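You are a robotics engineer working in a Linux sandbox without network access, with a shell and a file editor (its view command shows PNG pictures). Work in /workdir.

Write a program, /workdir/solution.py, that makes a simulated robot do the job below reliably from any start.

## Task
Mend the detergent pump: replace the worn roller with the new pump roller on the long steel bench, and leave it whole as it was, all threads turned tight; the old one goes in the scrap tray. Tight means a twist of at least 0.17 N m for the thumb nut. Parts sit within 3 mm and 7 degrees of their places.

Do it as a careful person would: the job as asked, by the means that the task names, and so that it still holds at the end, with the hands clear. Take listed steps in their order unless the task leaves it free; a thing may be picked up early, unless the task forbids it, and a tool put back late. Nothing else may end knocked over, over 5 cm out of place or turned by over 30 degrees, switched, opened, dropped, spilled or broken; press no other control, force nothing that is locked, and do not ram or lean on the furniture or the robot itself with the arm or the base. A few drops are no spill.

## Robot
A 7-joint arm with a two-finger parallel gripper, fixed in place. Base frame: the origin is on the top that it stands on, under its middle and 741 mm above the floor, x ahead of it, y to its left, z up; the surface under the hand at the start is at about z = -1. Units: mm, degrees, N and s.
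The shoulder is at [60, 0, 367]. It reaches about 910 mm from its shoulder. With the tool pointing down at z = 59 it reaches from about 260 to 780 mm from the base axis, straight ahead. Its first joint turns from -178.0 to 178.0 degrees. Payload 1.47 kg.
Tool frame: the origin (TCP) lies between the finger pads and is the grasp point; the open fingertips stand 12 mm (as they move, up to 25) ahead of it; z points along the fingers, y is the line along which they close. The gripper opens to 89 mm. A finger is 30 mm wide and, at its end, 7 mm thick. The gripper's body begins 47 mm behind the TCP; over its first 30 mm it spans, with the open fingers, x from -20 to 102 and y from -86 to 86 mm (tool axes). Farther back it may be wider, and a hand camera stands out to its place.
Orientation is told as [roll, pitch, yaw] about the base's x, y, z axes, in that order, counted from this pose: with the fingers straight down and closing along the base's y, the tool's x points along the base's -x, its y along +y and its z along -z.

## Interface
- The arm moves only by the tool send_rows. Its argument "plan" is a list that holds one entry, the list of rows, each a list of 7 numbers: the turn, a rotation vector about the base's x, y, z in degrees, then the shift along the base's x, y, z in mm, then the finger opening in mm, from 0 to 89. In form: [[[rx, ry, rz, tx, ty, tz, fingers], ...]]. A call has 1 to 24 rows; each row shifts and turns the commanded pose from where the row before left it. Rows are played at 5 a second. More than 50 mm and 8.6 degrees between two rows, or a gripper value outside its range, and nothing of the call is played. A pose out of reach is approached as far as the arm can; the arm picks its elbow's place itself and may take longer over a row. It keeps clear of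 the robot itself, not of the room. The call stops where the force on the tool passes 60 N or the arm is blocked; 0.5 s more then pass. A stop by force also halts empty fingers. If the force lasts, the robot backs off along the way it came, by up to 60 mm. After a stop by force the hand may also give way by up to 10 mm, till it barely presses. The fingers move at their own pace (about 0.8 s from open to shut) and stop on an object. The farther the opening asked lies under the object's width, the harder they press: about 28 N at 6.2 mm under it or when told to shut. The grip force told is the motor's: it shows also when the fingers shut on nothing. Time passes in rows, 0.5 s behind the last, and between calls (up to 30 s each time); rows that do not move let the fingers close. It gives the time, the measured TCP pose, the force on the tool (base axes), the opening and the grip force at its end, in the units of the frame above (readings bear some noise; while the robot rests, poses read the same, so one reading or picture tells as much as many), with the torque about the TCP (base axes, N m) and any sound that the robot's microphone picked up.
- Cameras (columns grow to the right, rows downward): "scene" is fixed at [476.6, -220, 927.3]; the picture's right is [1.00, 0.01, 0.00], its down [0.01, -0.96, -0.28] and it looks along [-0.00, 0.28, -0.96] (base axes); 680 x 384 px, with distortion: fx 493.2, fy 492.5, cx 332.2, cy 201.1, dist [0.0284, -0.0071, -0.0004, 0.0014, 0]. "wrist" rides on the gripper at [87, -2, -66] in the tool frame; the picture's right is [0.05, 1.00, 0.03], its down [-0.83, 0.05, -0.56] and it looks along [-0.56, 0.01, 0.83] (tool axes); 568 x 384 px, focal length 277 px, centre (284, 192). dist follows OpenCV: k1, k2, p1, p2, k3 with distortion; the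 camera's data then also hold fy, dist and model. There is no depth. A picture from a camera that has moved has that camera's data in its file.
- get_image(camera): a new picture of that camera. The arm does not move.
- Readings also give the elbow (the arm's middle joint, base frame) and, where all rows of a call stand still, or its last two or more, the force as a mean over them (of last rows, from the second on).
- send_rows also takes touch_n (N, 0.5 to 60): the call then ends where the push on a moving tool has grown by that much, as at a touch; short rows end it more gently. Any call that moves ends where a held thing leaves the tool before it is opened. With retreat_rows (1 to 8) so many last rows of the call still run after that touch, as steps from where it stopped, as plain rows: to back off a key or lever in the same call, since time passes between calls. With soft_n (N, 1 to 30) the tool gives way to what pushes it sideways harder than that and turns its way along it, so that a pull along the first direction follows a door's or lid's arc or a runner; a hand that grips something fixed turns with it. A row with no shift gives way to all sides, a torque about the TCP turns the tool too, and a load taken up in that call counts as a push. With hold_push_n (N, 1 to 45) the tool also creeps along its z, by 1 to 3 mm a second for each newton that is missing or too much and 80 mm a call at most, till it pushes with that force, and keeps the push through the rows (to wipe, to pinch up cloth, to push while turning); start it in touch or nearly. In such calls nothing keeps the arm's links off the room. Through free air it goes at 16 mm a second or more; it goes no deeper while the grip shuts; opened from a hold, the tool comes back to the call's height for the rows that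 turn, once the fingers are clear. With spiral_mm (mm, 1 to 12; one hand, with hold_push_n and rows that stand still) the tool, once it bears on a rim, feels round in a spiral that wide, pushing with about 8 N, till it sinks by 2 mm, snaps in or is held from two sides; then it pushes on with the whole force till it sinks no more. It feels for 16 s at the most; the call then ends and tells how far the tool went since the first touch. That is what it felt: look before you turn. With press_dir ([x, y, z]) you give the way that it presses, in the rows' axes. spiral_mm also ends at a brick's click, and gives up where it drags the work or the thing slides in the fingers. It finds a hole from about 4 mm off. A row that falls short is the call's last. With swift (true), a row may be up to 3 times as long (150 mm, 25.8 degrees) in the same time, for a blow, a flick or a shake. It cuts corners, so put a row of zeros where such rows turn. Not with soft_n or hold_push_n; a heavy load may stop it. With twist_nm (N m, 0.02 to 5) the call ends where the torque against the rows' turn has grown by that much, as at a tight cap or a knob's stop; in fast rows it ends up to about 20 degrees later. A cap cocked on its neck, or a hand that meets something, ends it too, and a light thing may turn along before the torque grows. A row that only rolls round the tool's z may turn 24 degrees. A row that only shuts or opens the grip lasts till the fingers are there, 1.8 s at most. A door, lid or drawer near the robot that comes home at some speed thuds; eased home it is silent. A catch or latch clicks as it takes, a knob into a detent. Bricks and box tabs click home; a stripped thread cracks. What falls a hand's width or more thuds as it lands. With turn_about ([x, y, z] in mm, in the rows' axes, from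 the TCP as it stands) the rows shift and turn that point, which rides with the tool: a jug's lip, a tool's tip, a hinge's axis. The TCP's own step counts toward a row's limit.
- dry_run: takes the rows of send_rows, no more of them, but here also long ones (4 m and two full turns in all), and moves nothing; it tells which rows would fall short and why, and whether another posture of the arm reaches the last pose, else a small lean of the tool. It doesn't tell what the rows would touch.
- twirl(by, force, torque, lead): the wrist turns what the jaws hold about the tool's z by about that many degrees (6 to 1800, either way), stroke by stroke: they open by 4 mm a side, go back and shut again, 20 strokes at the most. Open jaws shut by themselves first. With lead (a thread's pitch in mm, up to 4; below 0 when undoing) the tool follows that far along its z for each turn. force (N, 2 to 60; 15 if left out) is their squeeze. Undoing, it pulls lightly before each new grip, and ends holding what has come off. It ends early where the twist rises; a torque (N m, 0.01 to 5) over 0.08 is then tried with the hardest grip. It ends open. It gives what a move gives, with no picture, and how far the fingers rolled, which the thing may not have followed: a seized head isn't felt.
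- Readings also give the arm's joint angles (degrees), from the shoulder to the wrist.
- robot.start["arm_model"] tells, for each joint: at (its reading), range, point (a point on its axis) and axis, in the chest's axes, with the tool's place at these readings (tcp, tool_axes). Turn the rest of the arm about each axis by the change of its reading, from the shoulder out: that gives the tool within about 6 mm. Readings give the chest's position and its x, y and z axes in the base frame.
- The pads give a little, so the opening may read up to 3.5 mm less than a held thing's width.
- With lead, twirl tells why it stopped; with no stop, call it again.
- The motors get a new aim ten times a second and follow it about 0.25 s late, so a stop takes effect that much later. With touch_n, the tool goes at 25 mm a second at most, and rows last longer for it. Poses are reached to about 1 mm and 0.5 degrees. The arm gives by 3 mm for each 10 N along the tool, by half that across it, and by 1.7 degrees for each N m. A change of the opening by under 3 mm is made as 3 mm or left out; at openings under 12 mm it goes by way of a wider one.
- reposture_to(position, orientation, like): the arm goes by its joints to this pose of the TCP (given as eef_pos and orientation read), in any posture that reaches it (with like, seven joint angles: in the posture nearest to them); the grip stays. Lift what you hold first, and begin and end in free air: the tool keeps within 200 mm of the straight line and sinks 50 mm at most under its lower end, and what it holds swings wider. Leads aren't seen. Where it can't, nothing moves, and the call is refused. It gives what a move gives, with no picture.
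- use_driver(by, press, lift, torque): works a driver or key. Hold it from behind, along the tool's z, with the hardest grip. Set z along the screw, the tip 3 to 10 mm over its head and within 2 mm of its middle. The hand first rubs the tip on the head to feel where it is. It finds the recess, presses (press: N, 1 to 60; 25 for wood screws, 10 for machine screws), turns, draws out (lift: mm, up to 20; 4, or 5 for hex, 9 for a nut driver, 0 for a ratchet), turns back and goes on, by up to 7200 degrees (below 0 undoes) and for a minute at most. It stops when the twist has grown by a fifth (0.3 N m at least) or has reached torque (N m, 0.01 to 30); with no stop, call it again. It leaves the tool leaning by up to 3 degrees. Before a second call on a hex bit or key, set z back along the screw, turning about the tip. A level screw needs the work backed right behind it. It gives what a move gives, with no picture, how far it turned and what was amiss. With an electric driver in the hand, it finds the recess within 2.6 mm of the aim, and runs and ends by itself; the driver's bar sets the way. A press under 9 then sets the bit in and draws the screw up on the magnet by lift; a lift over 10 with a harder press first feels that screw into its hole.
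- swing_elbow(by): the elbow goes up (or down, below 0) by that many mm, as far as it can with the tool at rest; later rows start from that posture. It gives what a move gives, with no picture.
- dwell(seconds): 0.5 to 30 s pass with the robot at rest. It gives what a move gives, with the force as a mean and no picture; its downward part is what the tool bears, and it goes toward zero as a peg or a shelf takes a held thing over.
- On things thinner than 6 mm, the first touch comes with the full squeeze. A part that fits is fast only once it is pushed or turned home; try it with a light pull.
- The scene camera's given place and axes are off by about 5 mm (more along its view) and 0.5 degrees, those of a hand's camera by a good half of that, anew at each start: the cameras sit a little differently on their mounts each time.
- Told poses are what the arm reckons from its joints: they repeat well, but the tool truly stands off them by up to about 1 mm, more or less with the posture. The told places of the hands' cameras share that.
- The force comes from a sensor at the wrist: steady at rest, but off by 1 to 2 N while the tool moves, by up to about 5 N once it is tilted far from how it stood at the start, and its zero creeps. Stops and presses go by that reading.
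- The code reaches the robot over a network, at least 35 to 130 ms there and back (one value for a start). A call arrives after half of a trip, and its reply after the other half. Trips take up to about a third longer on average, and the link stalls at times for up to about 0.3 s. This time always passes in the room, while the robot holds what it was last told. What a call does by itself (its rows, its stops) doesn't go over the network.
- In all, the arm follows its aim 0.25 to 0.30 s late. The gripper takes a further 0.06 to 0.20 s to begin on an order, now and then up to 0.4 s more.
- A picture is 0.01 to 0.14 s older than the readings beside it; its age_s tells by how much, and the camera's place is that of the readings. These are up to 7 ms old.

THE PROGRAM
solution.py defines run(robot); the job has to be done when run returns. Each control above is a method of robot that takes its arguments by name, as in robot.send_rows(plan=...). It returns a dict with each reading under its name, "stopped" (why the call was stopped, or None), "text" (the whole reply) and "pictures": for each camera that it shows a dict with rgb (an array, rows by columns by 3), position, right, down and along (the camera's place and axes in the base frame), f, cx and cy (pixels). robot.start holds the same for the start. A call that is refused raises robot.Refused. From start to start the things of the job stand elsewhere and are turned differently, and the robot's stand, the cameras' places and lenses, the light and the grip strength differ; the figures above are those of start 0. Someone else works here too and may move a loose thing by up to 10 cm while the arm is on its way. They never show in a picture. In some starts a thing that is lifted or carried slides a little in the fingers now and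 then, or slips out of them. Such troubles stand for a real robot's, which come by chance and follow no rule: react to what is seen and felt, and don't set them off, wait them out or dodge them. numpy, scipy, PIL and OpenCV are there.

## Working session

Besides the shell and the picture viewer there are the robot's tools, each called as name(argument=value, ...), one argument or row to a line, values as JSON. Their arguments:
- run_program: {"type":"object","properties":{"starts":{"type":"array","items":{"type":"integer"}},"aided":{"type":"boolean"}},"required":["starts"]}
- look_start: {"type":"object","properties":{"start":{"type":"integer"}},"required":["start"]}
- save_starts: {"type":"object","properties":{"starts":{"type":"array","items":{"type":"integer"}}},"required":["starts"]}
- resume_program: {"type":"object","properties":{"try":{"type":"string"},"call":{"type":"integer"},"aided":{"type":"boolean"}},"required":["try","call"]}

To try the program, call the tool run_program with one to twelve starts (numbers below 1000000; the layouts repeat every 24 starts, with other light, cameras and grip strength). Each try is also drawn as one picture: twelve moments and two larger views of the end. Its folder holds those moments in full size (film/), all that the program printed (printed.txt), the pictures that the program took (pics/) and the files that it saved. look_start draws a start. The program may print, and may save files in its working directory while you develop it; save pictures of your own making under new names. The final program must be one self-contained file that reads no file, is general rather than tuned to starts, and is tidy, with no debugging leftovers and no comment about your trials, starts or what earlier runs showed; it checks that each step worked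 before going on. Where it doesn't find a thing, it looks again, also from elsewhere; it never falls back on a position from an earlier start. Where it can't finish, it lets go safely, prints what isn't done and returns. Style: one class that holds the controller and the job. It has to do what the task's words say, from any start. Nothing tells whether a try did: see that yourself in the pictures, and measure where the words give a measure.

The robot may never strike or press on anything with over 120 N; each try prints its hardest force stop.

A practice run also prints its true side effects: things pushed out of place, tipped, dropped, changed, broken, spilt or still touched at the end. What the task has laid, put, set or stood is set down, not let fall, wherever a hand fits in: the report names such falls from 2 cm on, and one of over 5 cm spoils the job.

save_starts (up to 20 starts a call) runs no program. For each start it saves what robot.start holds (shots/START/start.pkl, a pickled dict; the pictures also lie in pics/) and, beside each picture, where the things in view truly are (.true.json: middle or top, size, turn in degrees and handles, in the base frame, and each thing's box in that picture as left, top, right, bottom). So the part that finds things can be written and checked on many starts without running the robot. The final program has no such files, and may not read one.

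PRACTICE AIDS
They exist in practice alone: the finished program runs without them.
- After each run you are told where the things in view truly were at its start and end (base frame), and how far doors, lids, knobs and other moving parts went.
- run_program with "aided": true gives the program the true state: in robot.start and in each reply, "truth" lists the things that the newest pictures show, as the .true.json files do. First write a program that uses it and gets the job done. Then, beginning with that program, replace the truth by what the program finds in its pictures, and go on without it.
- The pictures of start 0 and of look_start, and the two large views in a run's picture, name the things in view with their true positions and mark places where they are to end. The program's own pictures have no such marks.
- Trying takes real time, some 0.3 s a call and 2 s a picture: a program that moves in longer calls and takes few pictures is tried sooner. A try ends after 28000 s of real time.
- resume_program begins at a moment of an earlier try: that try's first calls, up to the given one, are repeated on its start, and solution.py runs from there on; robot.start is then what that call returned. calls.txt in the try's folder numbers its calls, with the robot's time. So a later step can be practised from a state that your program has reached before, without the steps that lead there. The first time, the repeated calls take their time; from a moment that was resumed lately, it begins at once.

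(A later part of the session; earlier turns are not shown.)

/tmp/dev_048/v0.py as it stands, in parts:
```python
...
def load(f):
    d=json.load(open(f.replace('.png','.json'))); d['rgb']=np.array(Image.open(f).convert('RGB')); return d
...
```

run_program(
  starts=[120017,120005,120000,120003,120004,120018,120013,120014,120021,120002,120007,120010],
)

```text
start 120017: the program ran to its end; ended at 889 s after 558 calls; force stops 0; side effects: none; picture: runs/053_start120017/film.png
truly, at the start (base frame, mm): pump roller middle [245.0, 473.0, 56.0], turned 56.0 degrees; pump roller middle [268.0, 507.0, 56.0], turned 56.0 degrees; pump roller middle [397.0, 473.0, 9.0], turned -102.0 degrees; roller retainer middle [242.0, 500.0, 76.0], turned 56.0 degrees; pump cover middle [247.0, 496.0, 75.0], turned 56.0 degrees; thumb nut middle [212.0, 446.0, 103.0], turned 121.0 degrees; thumb nut middle [281.0, 547.0, 102.0], turned 56.0 degrees; worn roller middle [227.0, 510.0, 56.0], turned 56.0 degrees; scrap tray top [327.0, 634.0, 1.0], turned 35.0 degrees; carbon cartridge middle [401.0, 341.0, 110.0], turned -23.0 degrees; dish soap bottle middle [279.0, 242.0, 127.0], turned 69.0 degrees; sediment cartridge middle [524.0, 443.0, 110.0], turned -77.0 degrees; detergent pump middle [255.0, 490.0, 48.0], turned 56.0 degrees
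truly, at the end (base frame, mm): pump roller middle [244.0, 470.0, 56.0], turned 55.0 degrees; pump roller middle [267.0, 504.0, 56.0], turned 55.0 degrees; pump roller middle [226.0, 507.0, 56.0], turned -65.0 degrees; roller retainer middle [241.0, 497.0, 76.0], turned 56.0 degrees; pump cover middle [246.0, 493.0, 75.0], turned 56.0 degrees; thumb nut middle [211.0, 443.0, 102.0], turned -107.0 degrees; thumb nut middle [280.0, 544.0, 102.0], turned 120.0 degrees; worn roller middle [328.0, 636.0, 13.0], turned 37.0 degrees; scrap tray top [327.0, 634.0, 1.0], turned 35.0 degrees; detergent pump middle [254.0, 487.0, 48.0], turned 56.0 degrees; carbon cartridge middle [401.0, 341.0, 110.0], turned -23.0 degrees; leaflet middle [80.0, 672.0, 130.0], turned 44.0 degrees; scrap tray middle [327.0, 634.0, 11.0], turned 35.0 degrees; sediment cartridge middle [524.0, 443.0, 110.0], turned -77.0 degrees; dish soap bottle middle [279.0, 242.0, 127.0], turned 69.0 degrees; pizza box left back ear middle [430.0, 687.0, -1.0], turned to 0.0 degrees (shut 90.0, open 0.0)
truly, parts that move: pizza box left front ear turns from 90 (shut) to 0 (open) degrees: 0 at the start, 0 to 0 on the way, 0 at the end; pizza box left side turns from 90 (shut) to 0 (open) degrees: 0 at the start, 0 to 0 on the way, 0 at the end; pizza box left back ear turns from 90 (shut) to 0 (open) degrees: 0 at the start, 0 to 0 on the way, 0 at the end; pizza box left lid wing turns from 90 (shut) to 0 (open) degrees: 0 at the start, 0 to 0 on the way, 0 at the end; pizza box back wall turns from 90 (shut) to 0 (open) degrees: -0 at the start, -0 to -0 on the way, -0 at the end; pizza box lid turns from 90 (shut) to 0 (open) degrees: 0 at the start, 0 to 0 on the way, 0 at the end

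start 120005: the program ran to its end; ended at 738 s after 401 calls; force stops 0; side effects: none; picture: runs/053_start120005/film.png
truly, at the start (base frame, mm): pump roller middle [299.0, -552.0, 51.0], turned -73.0 degrees; pump roller middle [311.0, -591.0, 51.0], turned -73.0 degrees; pump roller middle [236.0, -408.0, 3.0], turned 74.0 degrees; roller retainer middle [322.0, -566.0, 71.0], turned -73.0 degrees; pump cover middle [316.0, -568.0, 70.0], turned -73.0 degrees; thumb nut middle [299.0, -509.0, 99.0], turned -128.0 degrees; thumb nut middle [334.0, -627.0, 98.0], turned -73.0 degrees; worn roller middle [339.0, -561.0, 51.0], turned -73.0 degrees; scrap tray top [261.0, -721.0, -5.0], turned -96.0 degrees; kitchen roll middle [45.0, -432.0, 106.0], turned -136.0 degrees; dish soap bottle middle [34.0, -595.0, 121.0], turned -59.0 degrees; draw lever middle [268.0, -272.0, 23.0], turned -78.0 degrees; pivot pin middle [327.0, -312.0, -2.0], turned -171.0 degrees; detergent pump middle [306.0, -571.0, 43.0], turned -73.0 degrees; drip tray middle [166.0, -140.0, 1.0], turned -78.0 degrees; draw lever middle [361.0, -245.0, 23.0], turned -59.0 degrees
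truly, at the end (base frame, mm): pump roller middle [298.0, -552.0, 51.0], turned -72.0 degrees; pump roller middle [310.0, -591.0, 51.0], turned -74.0 degrees; pump roller middle [339.0, -562.0, 51.0], turned 76.0 degrees; roller retainer middle [321.0, -566.0, 71.0], turned -73.0 degrees; pump cover middle [275.0, -583.0, 82.0], turned -67.0 degrees; thumb nut middle [317.0, -433.0, 1.0], turned 122.0 degrees; thumb nut middle [204.0, -633.0, 1.0], turned -180.0 degrees; worn roller middle [261.0, -719.0, 7.0], turned -83.0 degrees; scrap tray top [261.0, -721.0, -5.0], turned -96.0 degrees; leaflet middle [513.0, -526.0, 124.0], turned -78.0 degrees; detergent pump middle [306.0, -571.0, 43.0], turned -73.0 degrees; pivot pin middle [327.0, -312.0, -2.0], turned -171.0 degrees; draw lever middle [361.0, -245.0, 23.0], turned -59.0 degrees; draw lever middle [268.0, -272.0, 23.0], turned -78.0 degrees; kitchen roll middle [45.0, -432.0, 106.0], turned -136.0 degrees; draw lever middle [428.0, -225.0, 23.0], turned -54.0 degrees
truly, parts that move: pizza box left back ear turns from 90 (shut) to 0 (open) degrees: 0 at the start, 0 to 0 on the way, 0 at the end; pizza box left lid wing turns from 90 (shut) to 0 (open) degrees: 0 at the start, 0 to 0 on the way, 0 at the end; pizza box left side turns from 90 (shut) to 0 (open) degrees: 0 at the start, 0 to 0 on the way, 0 at the end; pizza box left front ear turns from 90 (shut) to 0 (open) degrees: 0 at the start, 0 to 0 on the way, 0 at the end
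Stopped, as the cover was not found. Not done: refit the cover, fasten the second thumb nut, fasten the first thumb nut.

start 120000: the program ran to its end; ended at 775 s after 506 calls; force stops 0; side effects: none; picture: runs/053_start120000/film.png
truly, at the start (base frame, mm): pump roller middle [280.0, 119.0, 10.0], turned 138.0 degrees; pump roller middle [493.0, 58.0, 56.0], turned -22.0 degrees; pump roller middle [487.0, 97.0, 56.0], turned -22.0 degrees; roller retainer middle [481.0, 81.0, 76.0], turned -22.0 degrees; pump cover middle [479.0, 76.0, 75.0], turned -22.0 degrees; thumb nut middle [424.0, 98.0, 102.0], turned 1.0 degrees; thumb nut middle [534.0, 54.0, 102.0], turned 7.0 degrees; worn roller middle [456.0, 73.0, 56.0], turned -22.0 degrees; scrap tray top [629.0, 10.0, 3.0], turned -10.0 degrees; detergent pump middle [475.0, 66.0, 49.0], turned -22.0 degrees; leaflet middle [541.0, 307.0, 131.0], turned -14.0 degrees; pivot pin middle [280.0, 246.0, 5.0], turned -104.0 degrees; scrap tray middle [629.0, 10.0, 13.0], turned -10.0 degrees; draw lever middle [202.0, 217.0, 31.0], turned -11.0 degrees; draw lever middle [241.0, 302.0, 31.0], turned -4.0 degrees
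truly, at the end (base frame, mm): pump roller middle [456.0, 71.0, 56.0], turned 144.0 degrees; pump roller middle [492.0, 57.0, 56.0], turned -21.0 degrees; pump roller middle [486.0, 96.0, 56.0], turned -21.0 degrees; roller retainer middle [480.0, 81.0, 76.0], turned -20.0 degrees; pump cover middle [479.0, 75.0, 75.0], turned -21.0 degrees; thumb nut middle [423.0, 96.0, 101.0], turned -106.0 degrees; thumb nut middle [534.0, 54.0, 101.0], turned -72.0 degrees; worn roller middle [629.0, 9.0, 14.0], turned 0.0 degrees; scrap tray top [629.0, 10.0, 3.0], turned -10.0 degrees; detergent pump middle [474.0, 65.0, 49.0], turned -21.0 degrees; scrap tray middle [629.0, 10.0, 13.0], turned -10.0 degrees; leaflet middle [541.0, 307.0, 131.0], turned -14.0 degrees; pizza box left back ear middle [742.0, 20.0, 0.0], turned to 0.0 degrees (shut 90.0, open 0.0); pizza box left side middle [716.0, -85.0, 0.0], turned to 0.0 degrees (shut 90.0, open 0.0); pizza box left lid wing middle [775.0, 121.0, 0.0], turned to 0.0 degrees (shut 90.0, open 0.0); pivot pin middle [280.0, 246.0, 5.0], turned -104.0 degrees
truly, parts that move: pizza box left back ear turns from 90 (shut) to 0 (open) degrees: 0 at the start, 0 to 0 on the way, 0 at the end; pizza box left side turns from 90 (shut) to 0 (open) degrees: 0 at the start, 0 to 0 on the way, 0 at the end; pizza box left lid wing turns from 90 (shut) to 0 (open) degrees: 0 at the start, 0 to 0 on the way, 0 at the end; pizza box left front ear turns from 90 (shut) to 0 (open) degrees: 0 at the start, 0 to 0 on the way, 0 at the end; pizza box lid turns from 90 (shut) to 0 (open) degrees: 0 at the start, 0 to 0 on the way, 0 at the end; pizza box back wall turns from 90 (shut) to 0 (open) degrees: -0 at the start, -0 to -0 on the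 way, -0 at the end

start 120003: the program ran to its end; ended at 739 s after 494 calls; force stops 0; side effects: none; picture: runs/053_start120003/film.png
truly, at the start (base frame, mm): pump roller middle [154.0, 572.0, 57.0], turned 46.0 degrees; pump roller middle [240.0, 428.0, 10.0], turned 179.0 degrees; pump roller middle [143.0, 612.0, 57.0], turned 46.0 degrees; roller retainer middle [156.0, 599.0, 78.0], turned 46.0 degrees; pump cover middle [160.0, 595.0, 77.0], turned 46.0 degrees; thumb nut middle [117.0, 551.0, 105.0], turned -94.0 degrees; thumb nut middle [203.0, 639.0, 105.0], turned 108.0 degrees; worn roller middle [183.0, 602.0, 57.0], turned 46.0 degrees; scrap tray top [246.0, 731.0, 2.0], turned -171.0 degrees
truly, at the end (base frame, mm): pump roller middle [155.0, 572.0, 57.0], turned 45.0 degrees; pump roller middle [184.0, 601.0, 57.0], turned 169.0 degrees; pump roller middle [144.0, 612.0, 57.0], turned 46.0 degrees; roller retainer middle [157.0, 599.0, 78.0], turned 46.0 degrees; pump cover middle [161.0, 596.0, 77.0], turned 45.0 degrees; thumb nut middle [118.0, 551.0, 104.0], turned 120.0 degrees; thumb nut middle [204.0, 639.0, 104.0], turned 71.0 degrees; worn roller middle [250.0, 738.0, 14.0], turned 36.0 degrees; scrap tray top [247.0, 731.0, 2.0], turned -171.0 degrees; detergent pump middle [169.0, 587.0, 50.0], turned 46.0 degrees; leaflet middle [-3.0, 707.0, 130.0], turned 55.0 degrees; scrap tray middle [247.0, 731.0, 12.0], turned -171.0 degrees; pizza box left back ear middle [337.0, 790.0, -1.0], turned to 0.0 degrees (shut 90.0, open 0.0); pizza box left lid wing middle [255.0, 858.0, -1.0], turned to 0.0 degrees (shut 90.0, open 0.0); pizza box left side middle [425.0, 728.0, -1.0], turned to 0.0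 degrees (shut 90.0, open 0.0); pivot pin middle [-41.0, 442.0, 4.0], turned -35.0 degrees
truly, parts that move: pizza box left front ear turns from 90 (shut) to 0 (open) degrees: 0 at the start, 0 to 0 on the way, 0 at the end; pizza box left side turns from 90 (shut) to 0 (open) degrees: 0 at the start, 0 to 0 on the way, 0 at the end; pizza box left back ear turns from 90 (shut) to 0 (open) degrees: 0 at the start, 0 to 0 on the way, 0 at the end; pizza box left lid wing turns from 90 (shut) to 0 (open) degrees: 0 at the start, 0 to 0 on the way, 0 at the end; pizza box back wall turns from 90 (shut) to 0 (open) degrees: -0 at the start, -0 to -0 on the way, -0 at the end; pizza box lid turns from 90 (shut) to 0 (open) degrees: 0 at the start, 0 to 0 on the way, 0 at the end

start 120004: the program ran to its end; ended at 852 s after 552 calls; force stops 0; side effects: none; picture: runs/053_start120004/film.png
truly, at the start (base frame, mm): pump roller middle [107.0, 446.0, 49.0], turned 73.0 degrees; pump roller middle [54.0, 285.0, 4.0], turned 69.0 degrees; pump roller middle [80.0, 474.0, 49.0], turned 73.0 degrees; roller retainer middle [96.0, 470.0, 68.0], turned 73.0 degrees; pump cover middle [102.0, 468.0, 67.0], turned 73.0 degrees; thumb nut middle [85.0, 413.0, 92.0], turned 73.0 degrees; thumb nut middle [118.0, 523.0, 94.0], turned -76.0 degrees; worn roller middle [118.0, 483.0, 49.0], turned 73.0 degrees; scrap tray top [147.0, 603.0, -3.0], turned -127.0 degrees; carbon cartridge middle [257.0, 388.0, 106.0], turned -75.0 degrees; leaflet middle [-98.0, 595.0, 125.0], turned 56.0 degrees; detergent pump middle [111.0, 465.0, 41.0], turned 73.0 degrees; scrap tray middle [147.0, 603.0, 7.0], turned -127.0 degrees; pivot pin middle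 [-131.0, 328.0, 0.0], turned -34.0 degrees
truly, at the end (base frame, mm): pump roller middle [106.0, 445.0, 49.0], turned 73.0 degrees; pump roller middle [118.0, 482.0, 49.0], turned 50.0 degrees; pump roller middle [80.0, 473.0, 49.0], turned 73.0 degrees; roller retainer middle [96.0, 469.0, 68.0], turned 72.0 degrees; pump cover middle [102.0, 467.0, 67.0], turned 72.0 degrees; thumb nut middle [84.0, 412.0, 92.0], turned 131.0 degrees; thumb nut middle [119.0, 521.0, 92.0], turned -50.0 degrees; worn roller middle [148.0, 604.0, 8.0], turned 73.0 degrees; scrap tray top [147.0, 603.0, -3.0], turned -127.0 degrees; carbon cartridge middle [257.0, 388.0, 106.0], turned -75.0 degrees; detergent pump middle [111.0, 463.0, 41.0], turned 72.0 degrees; leaflet middle [-98.0, 595.0, 125.0], turned 56.0 degrees; scrap tray middle [147.0, 603.0, 7.0], turned -127.0 degrees; pizza box left back ear middle [241.0, 684.0, -6.0], turned to 0.0 degrees (shut 90.0, open 0.0); pizza box left lid wing middle [157.0, 750.0, -6.0], turned to 0.0 degrees (shut 90.0, open 0.0); pizza box left side middle [330.0, 624.0, -6.0], turned to 0.0 degrees (shut 90.0, open 0.0)
truly, parts that move: pizza box left back ear turns from 90 (shut) to 0 (open) degrees: 0 at the start, 0 to 0 on the way, 0 at the end; pizza box left side turns from 90 (shut) to 0 (open) degrees: 0 at the start, 0 to 0 on the way, 0 at the end; pizza box left front ear turns from 90 (shut) to 0 (open) degrees: 0 at the start, 0 to 0 on the way, 0 at the end; pizza box left lid wing turns from 90 (shut) to 0 (open) degrees: 0 at the start, 0 to 0 on the way, 0 at the end; pizza box back wall turns from 90 (shut) to 0 (open) degrees: -0 at the start, -0 to -0 on the way, -0 at the end; pizza box lid turns from 90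 (shut) to 0 (open) degrees: 0 at the start, 0 to 0 on the way, 0 at the end

start 120018: the program ran to its end; ended at 867 s after 527 calls; force stops 0; side effects: none; picture: runs/053_start120018/film.png
truly, at the start (base frame, mm): pump roller middle [479.0, -375.0, 52.0], turned -65.0 degrees; pump roller middle [496.0, -412.0, 52.0], turned -65.0 degrees; pump roller middle [360.0, -308.0, 4.0], turned -121.0 degrees; roller retainer middle [504.0, -386.0, 72.0], turned -65.0 degrees; pump cover middle [498.0, -389.0, 71.0], turned -65.0 degrees; thumb nut middle [473.0, -333.0, 100.0], turned 163.0 degrees; thumb nut middle [524.0, -445.0, 100.0], turned 177.0 degrees; worn roller middle [520.0, -379.0, 52.0], turned -65.0 degrees; scrap tray top [593.0, -536.0, -4.0], turned 179.0 degrees; kitchen roll middle [328.0, -552.0, 107.0], turned 157.0 degrees; sanitiser bottle middle [234.0, -390.0, 127.0], turned 1.0 degrees; detergent pump middle [488.0, -393.0, 44.0], turned -65.0 degrees
truly, at the end (base frame, mm): pump roller middle [472.0, -371.0, 52.0], turned -69.0 degrees; pump roller middle [488.0, -409.0, 52.0], turned -68.0 degrees; pump roller middle [513.0, -376.0, 52.0], turned -130.0 degrees; roller retainer middle [496.0, -383.0, 72.0], turned -68.0 degrees; pump cover middle [491.0, -386.0, 71.0], turned -68.0 degrees; thumb nut middle [468.0, -329.0, 98.0], turned -154.0 degrees; thumb nut middle [514.0, -442.0, 98.0], turned -118.0 degrees; worn roller middle [593.0, -537.0, 8.0], turned -16.0 degrees; scrap tray top [593.0, -536.0, -4.0], turned 179.0 degrees; kitchen roll middle [328.0, -552.0, 107.0], turned 157.0 degrees; detergent pump middle [481.0, -390.0, 44.0], turned -68.0 degrees; scrap tray middle [593.0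, -536.0, 6.0], turned 179.0 degrees; leaflet middle [712.0, -251.0, 125.0], turned -55.0 degrees; sanitiser bottle middle [234.0, -390.0, 127.0], turned 1.0 degrees; pizza box left back ear middle [651.0, -617.0, -6.0], turned to 0.0 degrees (shut 90.0, open 0.0); pizza box left side middle [563.0, -679.0, -6.0], turned to 0.0 degrees (shut 90.0, open 0.0)
truly, parts that move: pizza box left back ear turns from 90 (shut) to 0 (open) degrees: 0 at the start, 0 to 0 on the way, 0 at the end; pizza box left side turns from 90 (shut) to 0 (open) degrees: 0 at the start, 0 to 0 on the way, 0 at the end; pizza box left lid wing turns from 90 (shut) to 0 (open) degrees: 0 at the start, 0 to 0 on the way, 0 at the end; pizza box lid turns from 90 (shut) to 0 (open) degrees: 0 at the start, 0 to 0 on the way, 0 at the end; pizza box left front ear turns from 90 (shut) to 0 (open) degrees: 0 at the start, 0 to 0 on the way, 0 at the end; pizza box back wall turns from 90 (shut) to 0 (open) degrees: -0 at the start, -0 to -0 on the way, -0 at the end

start 120013: the program ran to its end; ended at 875 s after 560 calls; force stops 0; side effects: none; picture: runs/053_start120013/film.png
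truly, at the start (base frame, mm): pump roller middle [220.0, 470.0, 48.0], turned 52.0 degrees; pump roller middle [152.0, 293.0, 4.0], turned -73.0 degrees; pump roller middle [206.0, 506.0, 48.0], turned 52.0 degrees; roller retainer middle [219.0, 496.0, 67.0], turned 52.0 degrees; pump cover middle [223.0, 492.0, 66.0], turned 52.0 degrees; thumb nut middle [188.0, 447.0, 93.0], turned -22.0 degrees; thumb nut middle [259.0, 538.0, 92.0], turned 52.0 degrees; worn roller middle [244.0, 501.0, 48.0], turned 52.0 degrees; scrap tray top [302.0, 624.0, -3.0], turned 40.0 degrees; carbon cartridge middle [336.0, 306.0, 106.0], turned -121.0 degrees; detergent pump middle [231.0, 486.0, 41.0], turned 52.0 degrees; leaflet middle [62.0, 663.0, 125.0], turned 44.0 degrees; drip tray middle [-84.0, 165.0, 3.0], turned 44.0 degrees
truly, at the end (base frame, mm): pump roller middle [221.0, 464.0, 48.0], turned 54.0 degrees; pump roller middle [244.0, 495.0, 48.0], turned -73.0 degrees; pump roller middle [205.0, 500.0, 48.0], turned 54.0 degrees; roller retainer middle [219.0, 489.0, 67.0], turned 53.0 degrees; pump cover middle [224.0, 486.0, 66.0], turned 53.0 degrees; thumb nut middle [189.0, 440.0, 92.0], turned 109.0 degrees; thumb nut middle [258.0, 532.0, 92.0], turned 93.0 degrees; worn roller middle [302.0, 625.0, 8.0], turned 59.0 degrees; scrap tray top [302.0, 624.0, -3.0], turned 40.0 degrees; detergent pump middle [232.0, 480.0, 41.0], turned 53.0 degrees; carbon cartridge middle [336.0, 306.0, 106.0], turned -121.0 degrees; leaflet middle [62.0, 663.0, 125.0], turned 44.0 degrees; scrap tray middle [302.0, 624.0, 7.0], turned 40.0 degrees; pizza box left back ear middle [412.0, 677.0, -6.0], turned to 0.0 degrees (shut 90.0, open 0.0); pizza box left side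 middle [486.0, 599.0, -6.0], turned to 0.0 degrees (shut 90.0, open 0.0); pizza box left lid wing middle [344.0, 760.0, -6.0], turned to 0.0 degrees (shut 90.0, open 0.0)
truly, parts that move: pizza box left back ear turns from 90 (shut) to 0 (open) degrees: 0 at the start, 0 to 0 on the way, 0 at the end; pizza box left side turns from 90 (shut) to 0 (open) degrees: 0 at the start, 0 to 0 on the way, 0 at the end; pizza box left front ear turns from 90 (shut) to 0 (open) degrees: 0 at the start, 0 to 0 on the way, 0 at the end; pizza box left lid wing turns from 90 (shut) to 0 (open) degrees: 0 at the start, 0 to 0 on the way, 0 at the end; pizza box back wall turns from 90 (shut) to 0 (open) degrees: -0 at the start, -0 to -0 on the way, -0 at the end; pizza box lid turns from 90 (shut) to 0 (open) degrees: 0 at the start, 0 to 0 on the way, 0 at the end

start 120014: the program ran to its end; ended at 739 s after 487 calls; force stops 0; side effects: none; picture: runs/053_start120014/film.png
truly, at the start (base frame, mm): pump roller middle [262.0, 386.0, 48.0], turned 19.0 degrees; pump roller middle [299.0, 399.0, 48.0], turned 19.0 degrees; pump roller middle [171.0, 305.0, 4.0], turned 52.0 degrees; roller retainer middle [275.0, 408.0, 68.0], turned 19.0 degrees; pump cover middle [277.0, 403.0, 67.0], turned 19.0 degrees; thumb nut middle [222.0, 384.0, 93.0], turned -52.0 degrees; thumb nut middle [332.0, 422.0, 94.0], turned 117.0 degrees; worn roller middle [269.0, 424.0, 48.0], turned 19.0 degrees; scrap tray top [408.0, 498.0, -4.0], turned 37.0 degrees; leaflet middle [174.0, 601.0, 125.0], turned 32.0 degrees; pivot pin middle [25.0, 376.0, -1.0], turned -50.0 degrees; detergent pump middle [280.0, 393.0, 41.0], turned 19.0 degrees; draw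 lever middle [-33.0, 332.0, 24.0], turned 28.0 degrees; draw lever middle [-78.0, 409.0, 24.0], turned 41.0 degrees; draw lever middle [11.0, 272.0, 24.0], turned 39.0 degrees; ice cream tap middle [-175.0, 285.0, 57.0], turned 24.0 degrees
truly, at the end (base frame, mm): pump roller middle [262.0, 386.0, 48.0], turned 19.0 degrees; pump roller middle [299.0, 399.0, 48.0], turned 19.0 degrees; pump roller middle [270.0, 424.0, 48.0], turned 32.0 degrees; roller retainer middle [276.0, 408.0, 68.0], turned 19.0 degrees; pump cover middle [278.0, 403.0, 67.0], turned 19.0 degrees; thumb nut middle [222.0, 384.0, 92.0], turned 7.0 degrees; thumb nut middle [332.0, 421.0, 92.0], turned -58.0 degrees; worn roller middle [408.0, 499.0, 8.0], turned 55.0 degrees; scrap tray top [408.0, 498.0, -4.0], turned 37.0 degrees; carbon cartridge middle [452.0, 287.0, 105.0], turned -82.0 degrees; detergent pump middle [281.0, 393.0, 41.0], turned 19.0 degrees; leaflet middle [174.0, 601.0, 125.0], turned 32.0 degrees; scrap tray middle [408.0, 498.0, 6.0], turned 37.0 degrees; soda crystals tub middle [341.0, 155.0, 48.0], turned -66.0 degrees; pizza box left back ear middle [520.0, 546.0, -6.0], turned to 0.0 degrees (shut 90.0, open 0.0); pizza box left side middle [577.0, 455.0, -6.0], turned to 0.0 degrees (shut 90.0, open 0.0)
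truly, parts that move: pizza box left back ear turns from 90 (shut) to 0 (open) degrees: 0 at the start, 0 to 0 on the way, 0 at the end; pizza box left side turns from 90 (shut) to 0 (open) degrees: 0 at the start, 0 to 0 on the way, 0 at the end; pizza box left front ear turns from 90 (shut) to 0 (open) degrees: 0 at the start, 0 to 0 on the way, 0 at the end; pizza box left lid wing turns from 90 (shut) to 0 (open) degrees: 0 at the start, 0 to 0 on the way, 0 at the end; pizza box back wall turns from 90 (shut) to 0 (open) degrees: -0 at the start, -0 to -0 on the way, -0 at the end

start 120021: the program ran to its end; ended at 819 s after 529 calls; force stops 0; side effects: none; picture: runs/053_start120021/film.png
truly, at the start (base frame, mm): pump roller middle [136.0, 292.0, 10.0], turned -85.0 degrees; pump roller middle [185.0, 480.0, 55.0], turned 46.0 degrees; pump roller middle [146.0, 490.0, 55.0], turned 46.0 degrees; roller retainer middle [159.0, 478.0, 75.0], turned 46.0 degrees; pump cover middle [163.0, 474.0, 74.0], turned 46.0 degrees; thumb nut middle [122.0, 431.0, 100.0], turned 46.0 degrees; thumb nut middle [204.0, 517.0, 100.0], turned 46.0 degrees; worn roller middle [157.0, 452.0, 55.0], turned 46.0 degrees; scrap tray top [297.0, 551.0, 2.0], turned -104.0 degrees; carbon cartridge middle [306.0, 353.0, 111.0], turned 157.0 degrees
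truly, at the end (base frame, mm): pump roller middle [158.0, 451.0, 55.0], turned -95.0 degrees; pump roller middle [185.0, 480.0, 55.0], turned 46.0 degrees; pump roller middle [146.0, 489.0, 55.0], turned 46.0 degrees; roller retainer middle [159.0, 478.0, 75.0], turned 45.0 degrees; pump cover middle [162.0, 473.0, 74.0], turned 46.0 degrees; thumb nut middle [122.0, 431.0, 100.0], turned 57.0 degrees; thumb nut middle [204.0, 516.0, 100.0], turned 76.0 degrees; worn roller middle [298.0, 551.0, 14.0], turned 67.0 degrees; scrap tray top [297.0, 551.0, 2.0], turned -104.0 degrees; carbon cartridge middle [306.0, 353.0, 111.0], turned 157.0 degrees; detergent pump middle [170.0, 466.0, 48.0], turned 46.0 degrees; leaflet middle [6.0, 602.0, 131.0], turned 50.0 degrees; scrap tray middle [297.0, 551.0, 12.0], turned -104.0 degrees; pizza box left back ear middle [327.0, 675.0, 0.0], turned to 0.0 degrees (shut 90.0, open 0.0); pizza box left side middle [407.0, 604.0, 0.0], turned to 0.0 degrees (shut 90.0, open 0.0); pizza box left lid wing middle [252.0, 751.0, 0.0], turned to 0.0 degrees (shut 90.0, open 0.0)
truly, parts that move: pizza box left front ear turns from 90 (shut) to 0 (open) degrees: 0 at the start, 0 to 0 on the way, 0 at the end; pizza box left side turns from 90 (shut) to 0 (open) degrees: 0 at the start, 0 to 0 on the way, 0 at the end; pizza box left back ear turns from 90 (shut) to 0 (open) degrees: 0 at the start, 0 to 0 on the way, 0 at the end; pizza box left lid wing turns from 90 (shut) to 0 (open) degrees: 0 at the start, 0 to 0 on the way, 0 at the end; pizza box front wall turns from 90 (shut) to 0 (open) degrees: -0 at the start, -0 to -0 on the way, -0 at the end; pizza box back wall turns from 90 (shut) to 0 (open) degrees: -0 at the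 start, -0 to -0 on the way, -0 at the end

start 120002: the program ran to its end; ended at 790 s after 530 calls; force stops 0; side effects: none; picture: runs/053_start120002/film.png
truly, at the start (base frame, mm): pump roller middle [247.0, -476.0, 58.0], turned -73.0 degrees; pump roller middle [259.0, -515.0, 58.0], turned -73.0 degrees; pump roller middle [194.0, -405.0, 10.0], turned 38.0 degrees; roller retainer middle [270.0, -490.0, 78.0], turned -73.0 degrees; pump cover middle [264.0, -492.0, 77.0], turned -73.0 degrees; thumb nut middle [246.0, -433.0, 105.0], turned 148.0 degrees; thumb nut middle [282.0, -551.0, 104.0], turned -73.0 degrees; worn roller middle [287.0, -485.0, 58.0], turned -73.0 degrees; scrap tray top [239.0, -670.0, 2.0], turned -90.0 degrees; detergent pump middle [254.0, -495.0, 50.0], turned -73.0 degrees; pivot pin middle [334.0, -261.0, 5.0], turned -175.0 degrees; leaflet middle [474.0, -490.0, 131.0], turned -85.0 degrees; draw lever middle [246.0, -217.0, 30.0], turned -90.0 degrees; draw lever middle [376.0, -198.0, 30.0], turned -80.0 degrees; draw lever middle [439.0, -217.0, 30.0], turned -103.0 degrees
truly, at the end (base frame, mm): pump roller middle [247.0, -475.0, 58.0], turned -73.0 degrees; pump roller middle [259.0, -515.0, 58.0], turned -73.0 degrees; pump roller middle [287.0, -484.0, 58.0], turned 58.0 degrees; roller retainer middle [270.0, -490.0, 78.0], turned -73.0 degrees; pump cover middle [264.0, -491.0, 77.0], turned -73.0 degrees; thumb nut middle [246.0, -433.0, 104.0], turned -95.0 degrees; thumb nut middle [282.0, -550.0, 104.0], turned -55.0 degrees; worn roller middle [239.0, -672.0, 14.0], turned -86.0 degrees; scrap tray top [239.0, -670.0, 2.0], turned -90.0 degrees; detergent pump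 middle [254.0, -494.0, 50.0], turned -73.0 degrees; leaflet middle [474.0, -490.0, 131.0], turned -85.0 degrees; scrap tray middle [239.0, -670.0, 12.0], turned -90.0 degrees; tumbler middle [36.0, -590.0, 44.0], turned 105.0 degrees; pizza box left back ear middle [264.0, -771.0, 0.0], turned to 0.0 degrees (shut 90.0, open 0.0); pizza box left lid wing middle [371.0, -771.0, 0.0], turned to 0.0 degrees (shut 90.0, open 0.0); pizza box left side middle [157.0, -779.0, 0.0], turned to 0.0 degrees (shut 90.0, open 0.0)
truly, parts that move: pizza box left back ear turns from 90 (shut) to 0 (open) degrees: 0 at the start, 0 to 0 on the way, 0 at the end; pizza box left side turns from 90 (shut) to 0 (open) degrees: 0 at the start, 0 to 0 on the way, 0 at the end; pizza box left front ear turns from 90 (shut) to 0 (open) degrees: 0 at the start, 0 to 0 on the way, 0 at the end; pizza box left lid wing turns from 90 (shut) to 0 (open) degrees: 0 at the start, 0 to 0 on the way, 0 at the end; pizza box lid turns from 90 (shut) to 0 (open) degrees: 0 at the start, 0 to 0 on the way, 0 at the end; pizza box back wall turns from 90 (shut) to 0 (open) degrees: -0 at the start, -0 to -0 on the way, -0 at the end

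start 120007: the program ran to its end; ended at 762 s after 495 calls; force stops 0; side effects: none; picture: runs/053_start120007/film.png
truly, at the start (base frame, mm): pump roller middle [516.0, -336.0, 49.0], turned -65.0 degrees; pump roller middle [288.0, -305.0, 3.0], turned 138.0 degrees; pump roller middle [556.0, -340.0, 49.0], turned -65.0 degrees; roller retainer middle [540.0, -347.0, 69.0], turned -65.0 degrees; pump cover middle [535.0, -350.0, 68.0], turned -65.0 degrees; thumb nut middle [509.0, -295.0, 96.0], turned 138.0 degrees; thumb nut middle [560.0, -404.0, 96.0], turned -168.0 degrees; worn roller middle [533.0, -373.0, 49.0], turned -65.0 degrees; scrap tray top [624.0, -483.0, -5.0], turned 54.0 degrees; pivot pin middle [470.0, -104.0, -2.0], turned -137.0 degrees; draw lever middle [390.0, -108.0, 23.0], turned -68.0 degrees; draw lever middle [446.0, -53.0, 23.0], turned -69.0 degrees; detergent pump middle [525.0, -354.0, 42.0], turned -65.0 degrees; leaflet middle [712.0, -210.0, 124.0], turned -49.0 degrees; draw lever middle [506.0, -15.0, 23.0], turned -58.0 degrees; ice cream tap middle [359.0, 77.0, 54.0], turned -45.0 degrees
truly, at the end (base frame, mm): pump roller middle [515.0, -338.0, 49.0], turned -65.0 degrees; pump roller middle [532.0, -374.0, 49.0], turned 117.0 degrees; pump roller middle [554.0, -341.0, 49.0], turned -65.0 degrees; roller retainer middle [539.0, -349.0, 69.0], turned -65.0 degrees; pump cover middle [534.0, -351.0, 68.0], turned -65.0 degrees; thumb nut middle [508.0, -296.0, 95.0], turned -88.0 degrees; thumb nut middle [559.0, -405.0, 95.0], turned -35.0 degrees; worn roller middle [631.0, -486.0, 7.0], turned -33.0 degrees; scrap tray top [624.0, -483.0, -5.0], turned 54.0 degrees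; detergent pump middle [524.0, -355.0, 42.0], turned -65.0 degrees; scrap tray middle [624.0, -483.0, 5.0], turned 54.0 degrees; leaflet middle [712.0, -210.0, 124.0], turned -49.0 degrees; pizza box left back ear middle [711.0, -560.0, -8.0], turned to 0.0 degrees (shut 90.0, open 0.0); pizza box left side middle [630.0, -631.0, -8.0], turned to 0.0 degrees (shut 90.0, open 0.0); pizza box left lid wing middle [797.0, -497.0, -8.0], turned to 0.0 degrees (shut 90.0, open 0.0); pivot pin middle [470.0, -104.0, -2.0], turned -137.0 degrees
truly, parts that move: pizza box left back ear turns from 90 (shut) to 0 (open) degrees: 0 at the start, 0 to 0 on the way, 0 at the end; pizza box left side turns from 90 (shut) to 0 (open) degrees: 0 at the start, 0 to 0 on the way, 0 at the end; pizza box left lid wing turns from 90 (shut) to 0 (open) degrees: 0 at the start, 0 to 0 on the way, 0 at the end; pizza box back wall turns from 90 (shut) to 0 (open) degrees: -0 at the start, -0 to -0 on the way, -0 at the end

start 120010: the program ran to its end; ended at 853 s after 522 calls; force stops 0; side effects: none; picture: runs/053_start120010/film.png
truly, at the start (base frame, mm): pump roller middle [212.0, 457.0, 50.0], turned 50.0 degrees; pump roller middle [114.0, 370.0, 2.0], turned -103.0 degrees; pump roller middle [198.0, 496.0, 50.0], turned 50.0 degrees; roller retainer middle [211.0, 485.0, 70.0], turned 50.0 degrees; pump cover middle [216.0, 481.0, 69.0], turned 50.0 degrees; thumb nut middle [177.0, 434.0, 98.0], turned -33.0 degrees; thumb nut middle [255.0, 528.0, 98.0], turned 34.0 degrees; worn roller middle [238.0, 489.0, 50.0], turned 50.0 degrees; scrap tray top [262.0, 625.0, -6.0], turned 71.0 degrees; carbon cartridge middle [298.0, 283.0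, 103.0], turned -17.0 degrees; detergent pump middle [224.0, 474.0, 42.0], turned 50.0 degrees; pivot pin middle [-31.0, 375.0, -3.0], turned -40.0 degrees
truly, at the end (base frame, mm): pump roller middle [212.0, 458.0, 50.0], turned 50.0 degrees; pump roller middle [239.0, 489.0, 50.0], turned -70.0 degrees; pump roller middle [198.0, 496.0, 50.0], turned 50.0 degrees; roller retainer middle [212.0, 485.0, 70.0], turned 50.0 degrees; pump cover middle [216.0, 482.0, 69.0], turned 50.0 degrees; thumb nut middle [177.0, 434.0, 96.0], turned -32.0 degrees; thumb nut middle [256.0, 528.0, 96.0], turned 40.0 degrees; worn roller middle [262.0, 625.0, 6.0], turned 72.0 degrees; scrap tray top [262.0, 625.0, -6.0], turned 71.0 degrees; detergent pump middle [225.0, 474.0, 42.0], turned 50.0 degrees; carbon cartridge middle [298.0, 283.0, 103.0], turned -17.0 degrees; scrap tray middle [262.0, 625.0, 4.0], turned 71.0 degrees; leaflet middle [30.0, 644.0, 123.0], turned 47.0 degrees; pizza box left back ear middle [378.0, 680.0, -8.0], turned to 0.0 degrees (shut 90.0, open 0.0); pizza box left side middle [457.0, 608.0, -8.0], turned to 0.0 degrees (shut 90.0, open 0.0); pizza box left lid wing middle [306.0, 759.0, -8.0], turned to 0.0 degrees (shut 90.0, open 0.0)
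truly, parts that move: pizza box left back ear turns from 90 (shut) to 0 (open) degrees: 0 at the start, 0 to 0 on the way, 0 at the end; pizza box left side turns from 90 (shut) to 0 (open) degrees: 0 at the start, 0 to 0 on the way, 0 at the end; pizza box left front ear turns from 90 (shut) to 0 (open) degrees: 0 at the start, 0 to 0 on the way, 0 at the end; pizza box left lid wing turns from 90 (shut) to 0 (open) degrees: 0 at the start, 0 to 0 on the way, 0 at the end; pizza box back wall turns from 90 (shut) to 0 (open) degrees: -0 at the start, -0 to -0 on the way, -0 at the end; pizza box front wall turns from 90 (shut) to 0 (open) degrees: -0 at the start, -0 to -0 on the way, -0 at the end
```

View /workdir/runs/053_start120005/film.png

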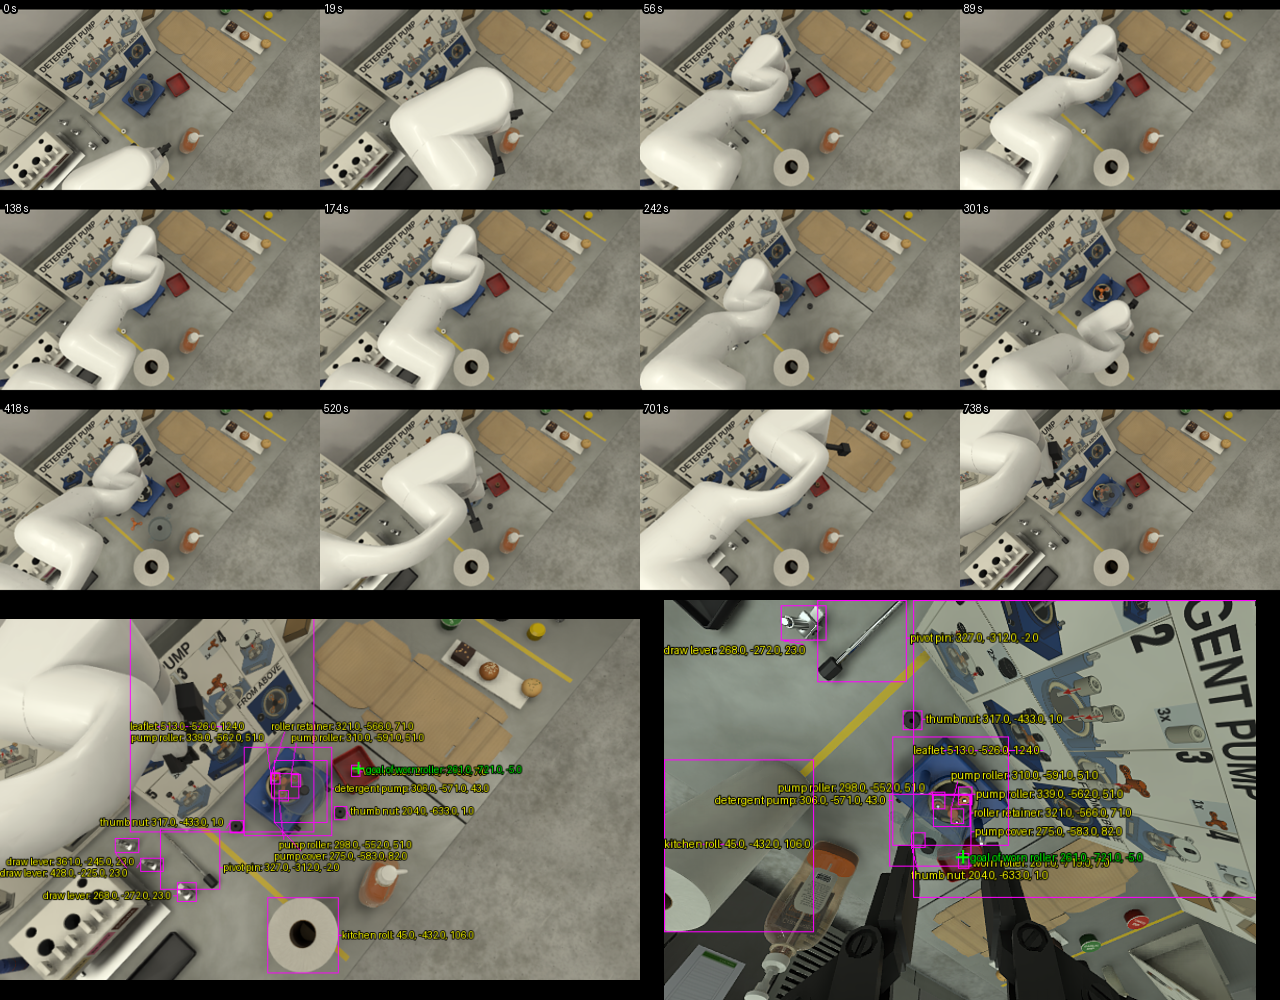

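```bash
cd /workdir; python3 - <<'E'
import glob,json
from PIL import Image
r='053_start120005'
calls=[l.split()[:2] for l in open(f'/workdir/runs/{r}/calls.txt') if 'image' in l]
fs=[f for f in sorted(glob.glob(f'/workdir/runs/{r}/pics/*.json'),key=lambda f:int(f.split('/')[-1].split('_')[0])) if '/000_' not in f]
for c,f in list(zip(calls,fs))[19:]:
    d=json.load(open(f)); print(c,f.split('/')[-1],[round(x) for x in d['position']],[round(x,2) for x in d['along']])
ims=[Image.open(f[:-4]+'png') for f in fs[-12:]]
W,H=ims[0].size
s=Image.new('RGB',(W*3,H*4))
for i,m in enumerate(ims): s.paste(m,(i%3*W,i//3*H))
s.save('dev/a.png')
E
```

```text
['64', '85.3'] 076_wrist.json [355, -716, 214] [-0.16, 0.47, -0.86]
['109', '178.2'] 132_wrist.json [378, -550, 200] [-0.21, -0.46, -0.86]
['120', '197.3'] 145_wrist.json [319, -597, 215] [-0.16, 0.47, -0.87]
['152', '263.6'] 182_wrist.json [344, -431, 202] [-0.21, -0.46, -0.86]
['163', '281.2'] 194_wrist.json [337, -656, 210] [-0.16, 0.48, -0.86]
['170', '288.1'] 202_wrist.json [336, -656, 184] [-0.16, 0.48, -0.86]
['182', '307.8'] 215_wrist.json [336, -657, 200] [-0.16, 0.47, -0.87]
['189', '315.5'] 222_wrist.json [336, -656, 163] [-0.16, 0.47, -0.87]
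['201', '332.8'] 235_wrist.json [326, -621, 213] [-0.16, 0.47, -0.87]
['205', '335.7'] 240_wrist.json [360, -649, 200] [-0.16, 0.47, -0.87]
['212', '343.9'] 247_wrist.json [359, -649, 142] [-0.16, 0.47, -0.87]
['217', '352.2'] 252_wrist.json [172, -721, 263] [0.4, 0.31, -0.87]
['227', '369.9'] 263_wrist.json [171, -722, 263] [0.39, 0.31, -0.87]
['231', '378.7'] 268_wrist.json [325, -420, 120] [-0.5, 0.01, -0.87]
['235', '384.3'] 272_wrist.json [254, -466, 403] [-0.21, 0.45, -0.87]
['238', '387.7'] 275_wrist.json [326, -410, 403] [-0.5, -0.05, -0.86]
['242', '395.9'] 279_wrist.json [183, -426, 120] [-0.16, 0.47, -0.87]
['249', '402.9'] 287_wrist.json [185, -425, 95] [-0.16, 0.47, -0.87]
['254', '409.6'] 292_wrist.json [359, -649, 216] [-0.16, 0.47, -0.87]
['266', '428.0'] 305_wrist.json [359, -650, 201] [-0.16, 0.47, -0.87]
['270', '432.6'] 309_wrist.json [225, -554, 117] [0.01, 0.5, -0.87]
['277', '439.7'] 316_wrist.json [224, -553, 91] [0.01, 0.5, -0.87]
['282', '445.4'] 322_wrist.json [336, -656, 215] [-0.16, 0.47, -0.87]
['289', '453.9'] 329_wrist.json [336, -655, 169] [-0.16, 0.47, -0.87]
['292', '456.8'] 332_wrist.json [336, -655, 169] [-0.16, 0.47, -0.87]
['299', '465.3'] 340_wrist.json [336, -655, 200] [-0.16, 0.47, -0.87]
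['307', '476.4'] 348_wrist.json [169, -624, 166] [-0.16, 0.47, -0.87]
['314', '483.5'] 355_wrist.json [169, -625, 141] [-0.16, 0.47, -0.87]
['323', '493.8'] 365_wrist.json [337, -655, 210] [-0.16, 0.47, -0.87]
['327', '497.7'] 369_wrist.json [335, -626, 402] [-0.23, 0.45, -0.86]
['330', '501.2'] 372_wrist.json [406, -568, 403] [-0.5, -0.06, -0.87]
['333', '509.5'] 375_wrist.json [247, -627, 403] [0.35, 0.36, -0.87]
['336', '520.6'] 379_wrist.json [116, -506, 403] [0.49, -0.12, -0.87]
['339', '534.2'] 382_wrist.json [190, -721, 403] [0.2, 0.46, -0.87]
['342', '548.2'] 386_wrist.json [510, -586, 403] [-0.49, 0.12, -0.86]
['345', '561.3'] 389_wrist.json [412, -382, 402] [-0.2, -0.46, -0.86]
['350', '578.2'] 395_wrist.json [335, -656, 211] [-0.16, 0.47, -0.87]
['354', '582.4'] 399_wrist.json [334, -625, 403] [-0.22, 0.45, -0.87]
['357', '585.8'] 402_wrist.json [406, -567, 403] [-0.5, -0.06, -0.86]
['360', '593.9'] 405_wrist.json [248, -627, 403] [0.34, 0.36, -0.87]
['363', '604.8'] 408_wrist.json [116, -505, 403] [0.49, -0.12, -0.87]
['366', '618.5'] 412_wrist.json [189, -720, 403] [0.2, 0.46, -0.87]
['369', '632.9'] 415_wrist.json [510, -587, 403] [-0.49, 0.12, -0.87]
['372', '645.5'] 418_wrist.json [412, -381, 403] [-0.2, -0.46, -0.86]
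['377', '662.1'] 424_wrist.json [336, -656, 210] [-0.16, 0.47, -0.87]
['381', '666.3'] 428_wrist.json [335, -625, 402] [-0.23, 0.45, -0.86]
['384', '669.7'] 431_wrist.json [406, -566, 403] [-0.5, -0.06, -0.86]
['387', '677.7'] 434_wrist.json [247, -627, 402] [0.35, 0.36, -0.86]
['390', '688.4'] 437_wrist.json [116, -506, 403] [0.49, -0.12, -0.86]
['393', '701.7'] 441_wrist.json [190, -721, 403] [0.2, 0.46, -0.87]
['396', '715.5'] 444_wrist.json [511, -586, 403] [-0.49, 0.12, -0.86]
['399', '727.9'] 447_wrist.json [412, -382, 404] [-0.2, -0.46, -0.87]
```

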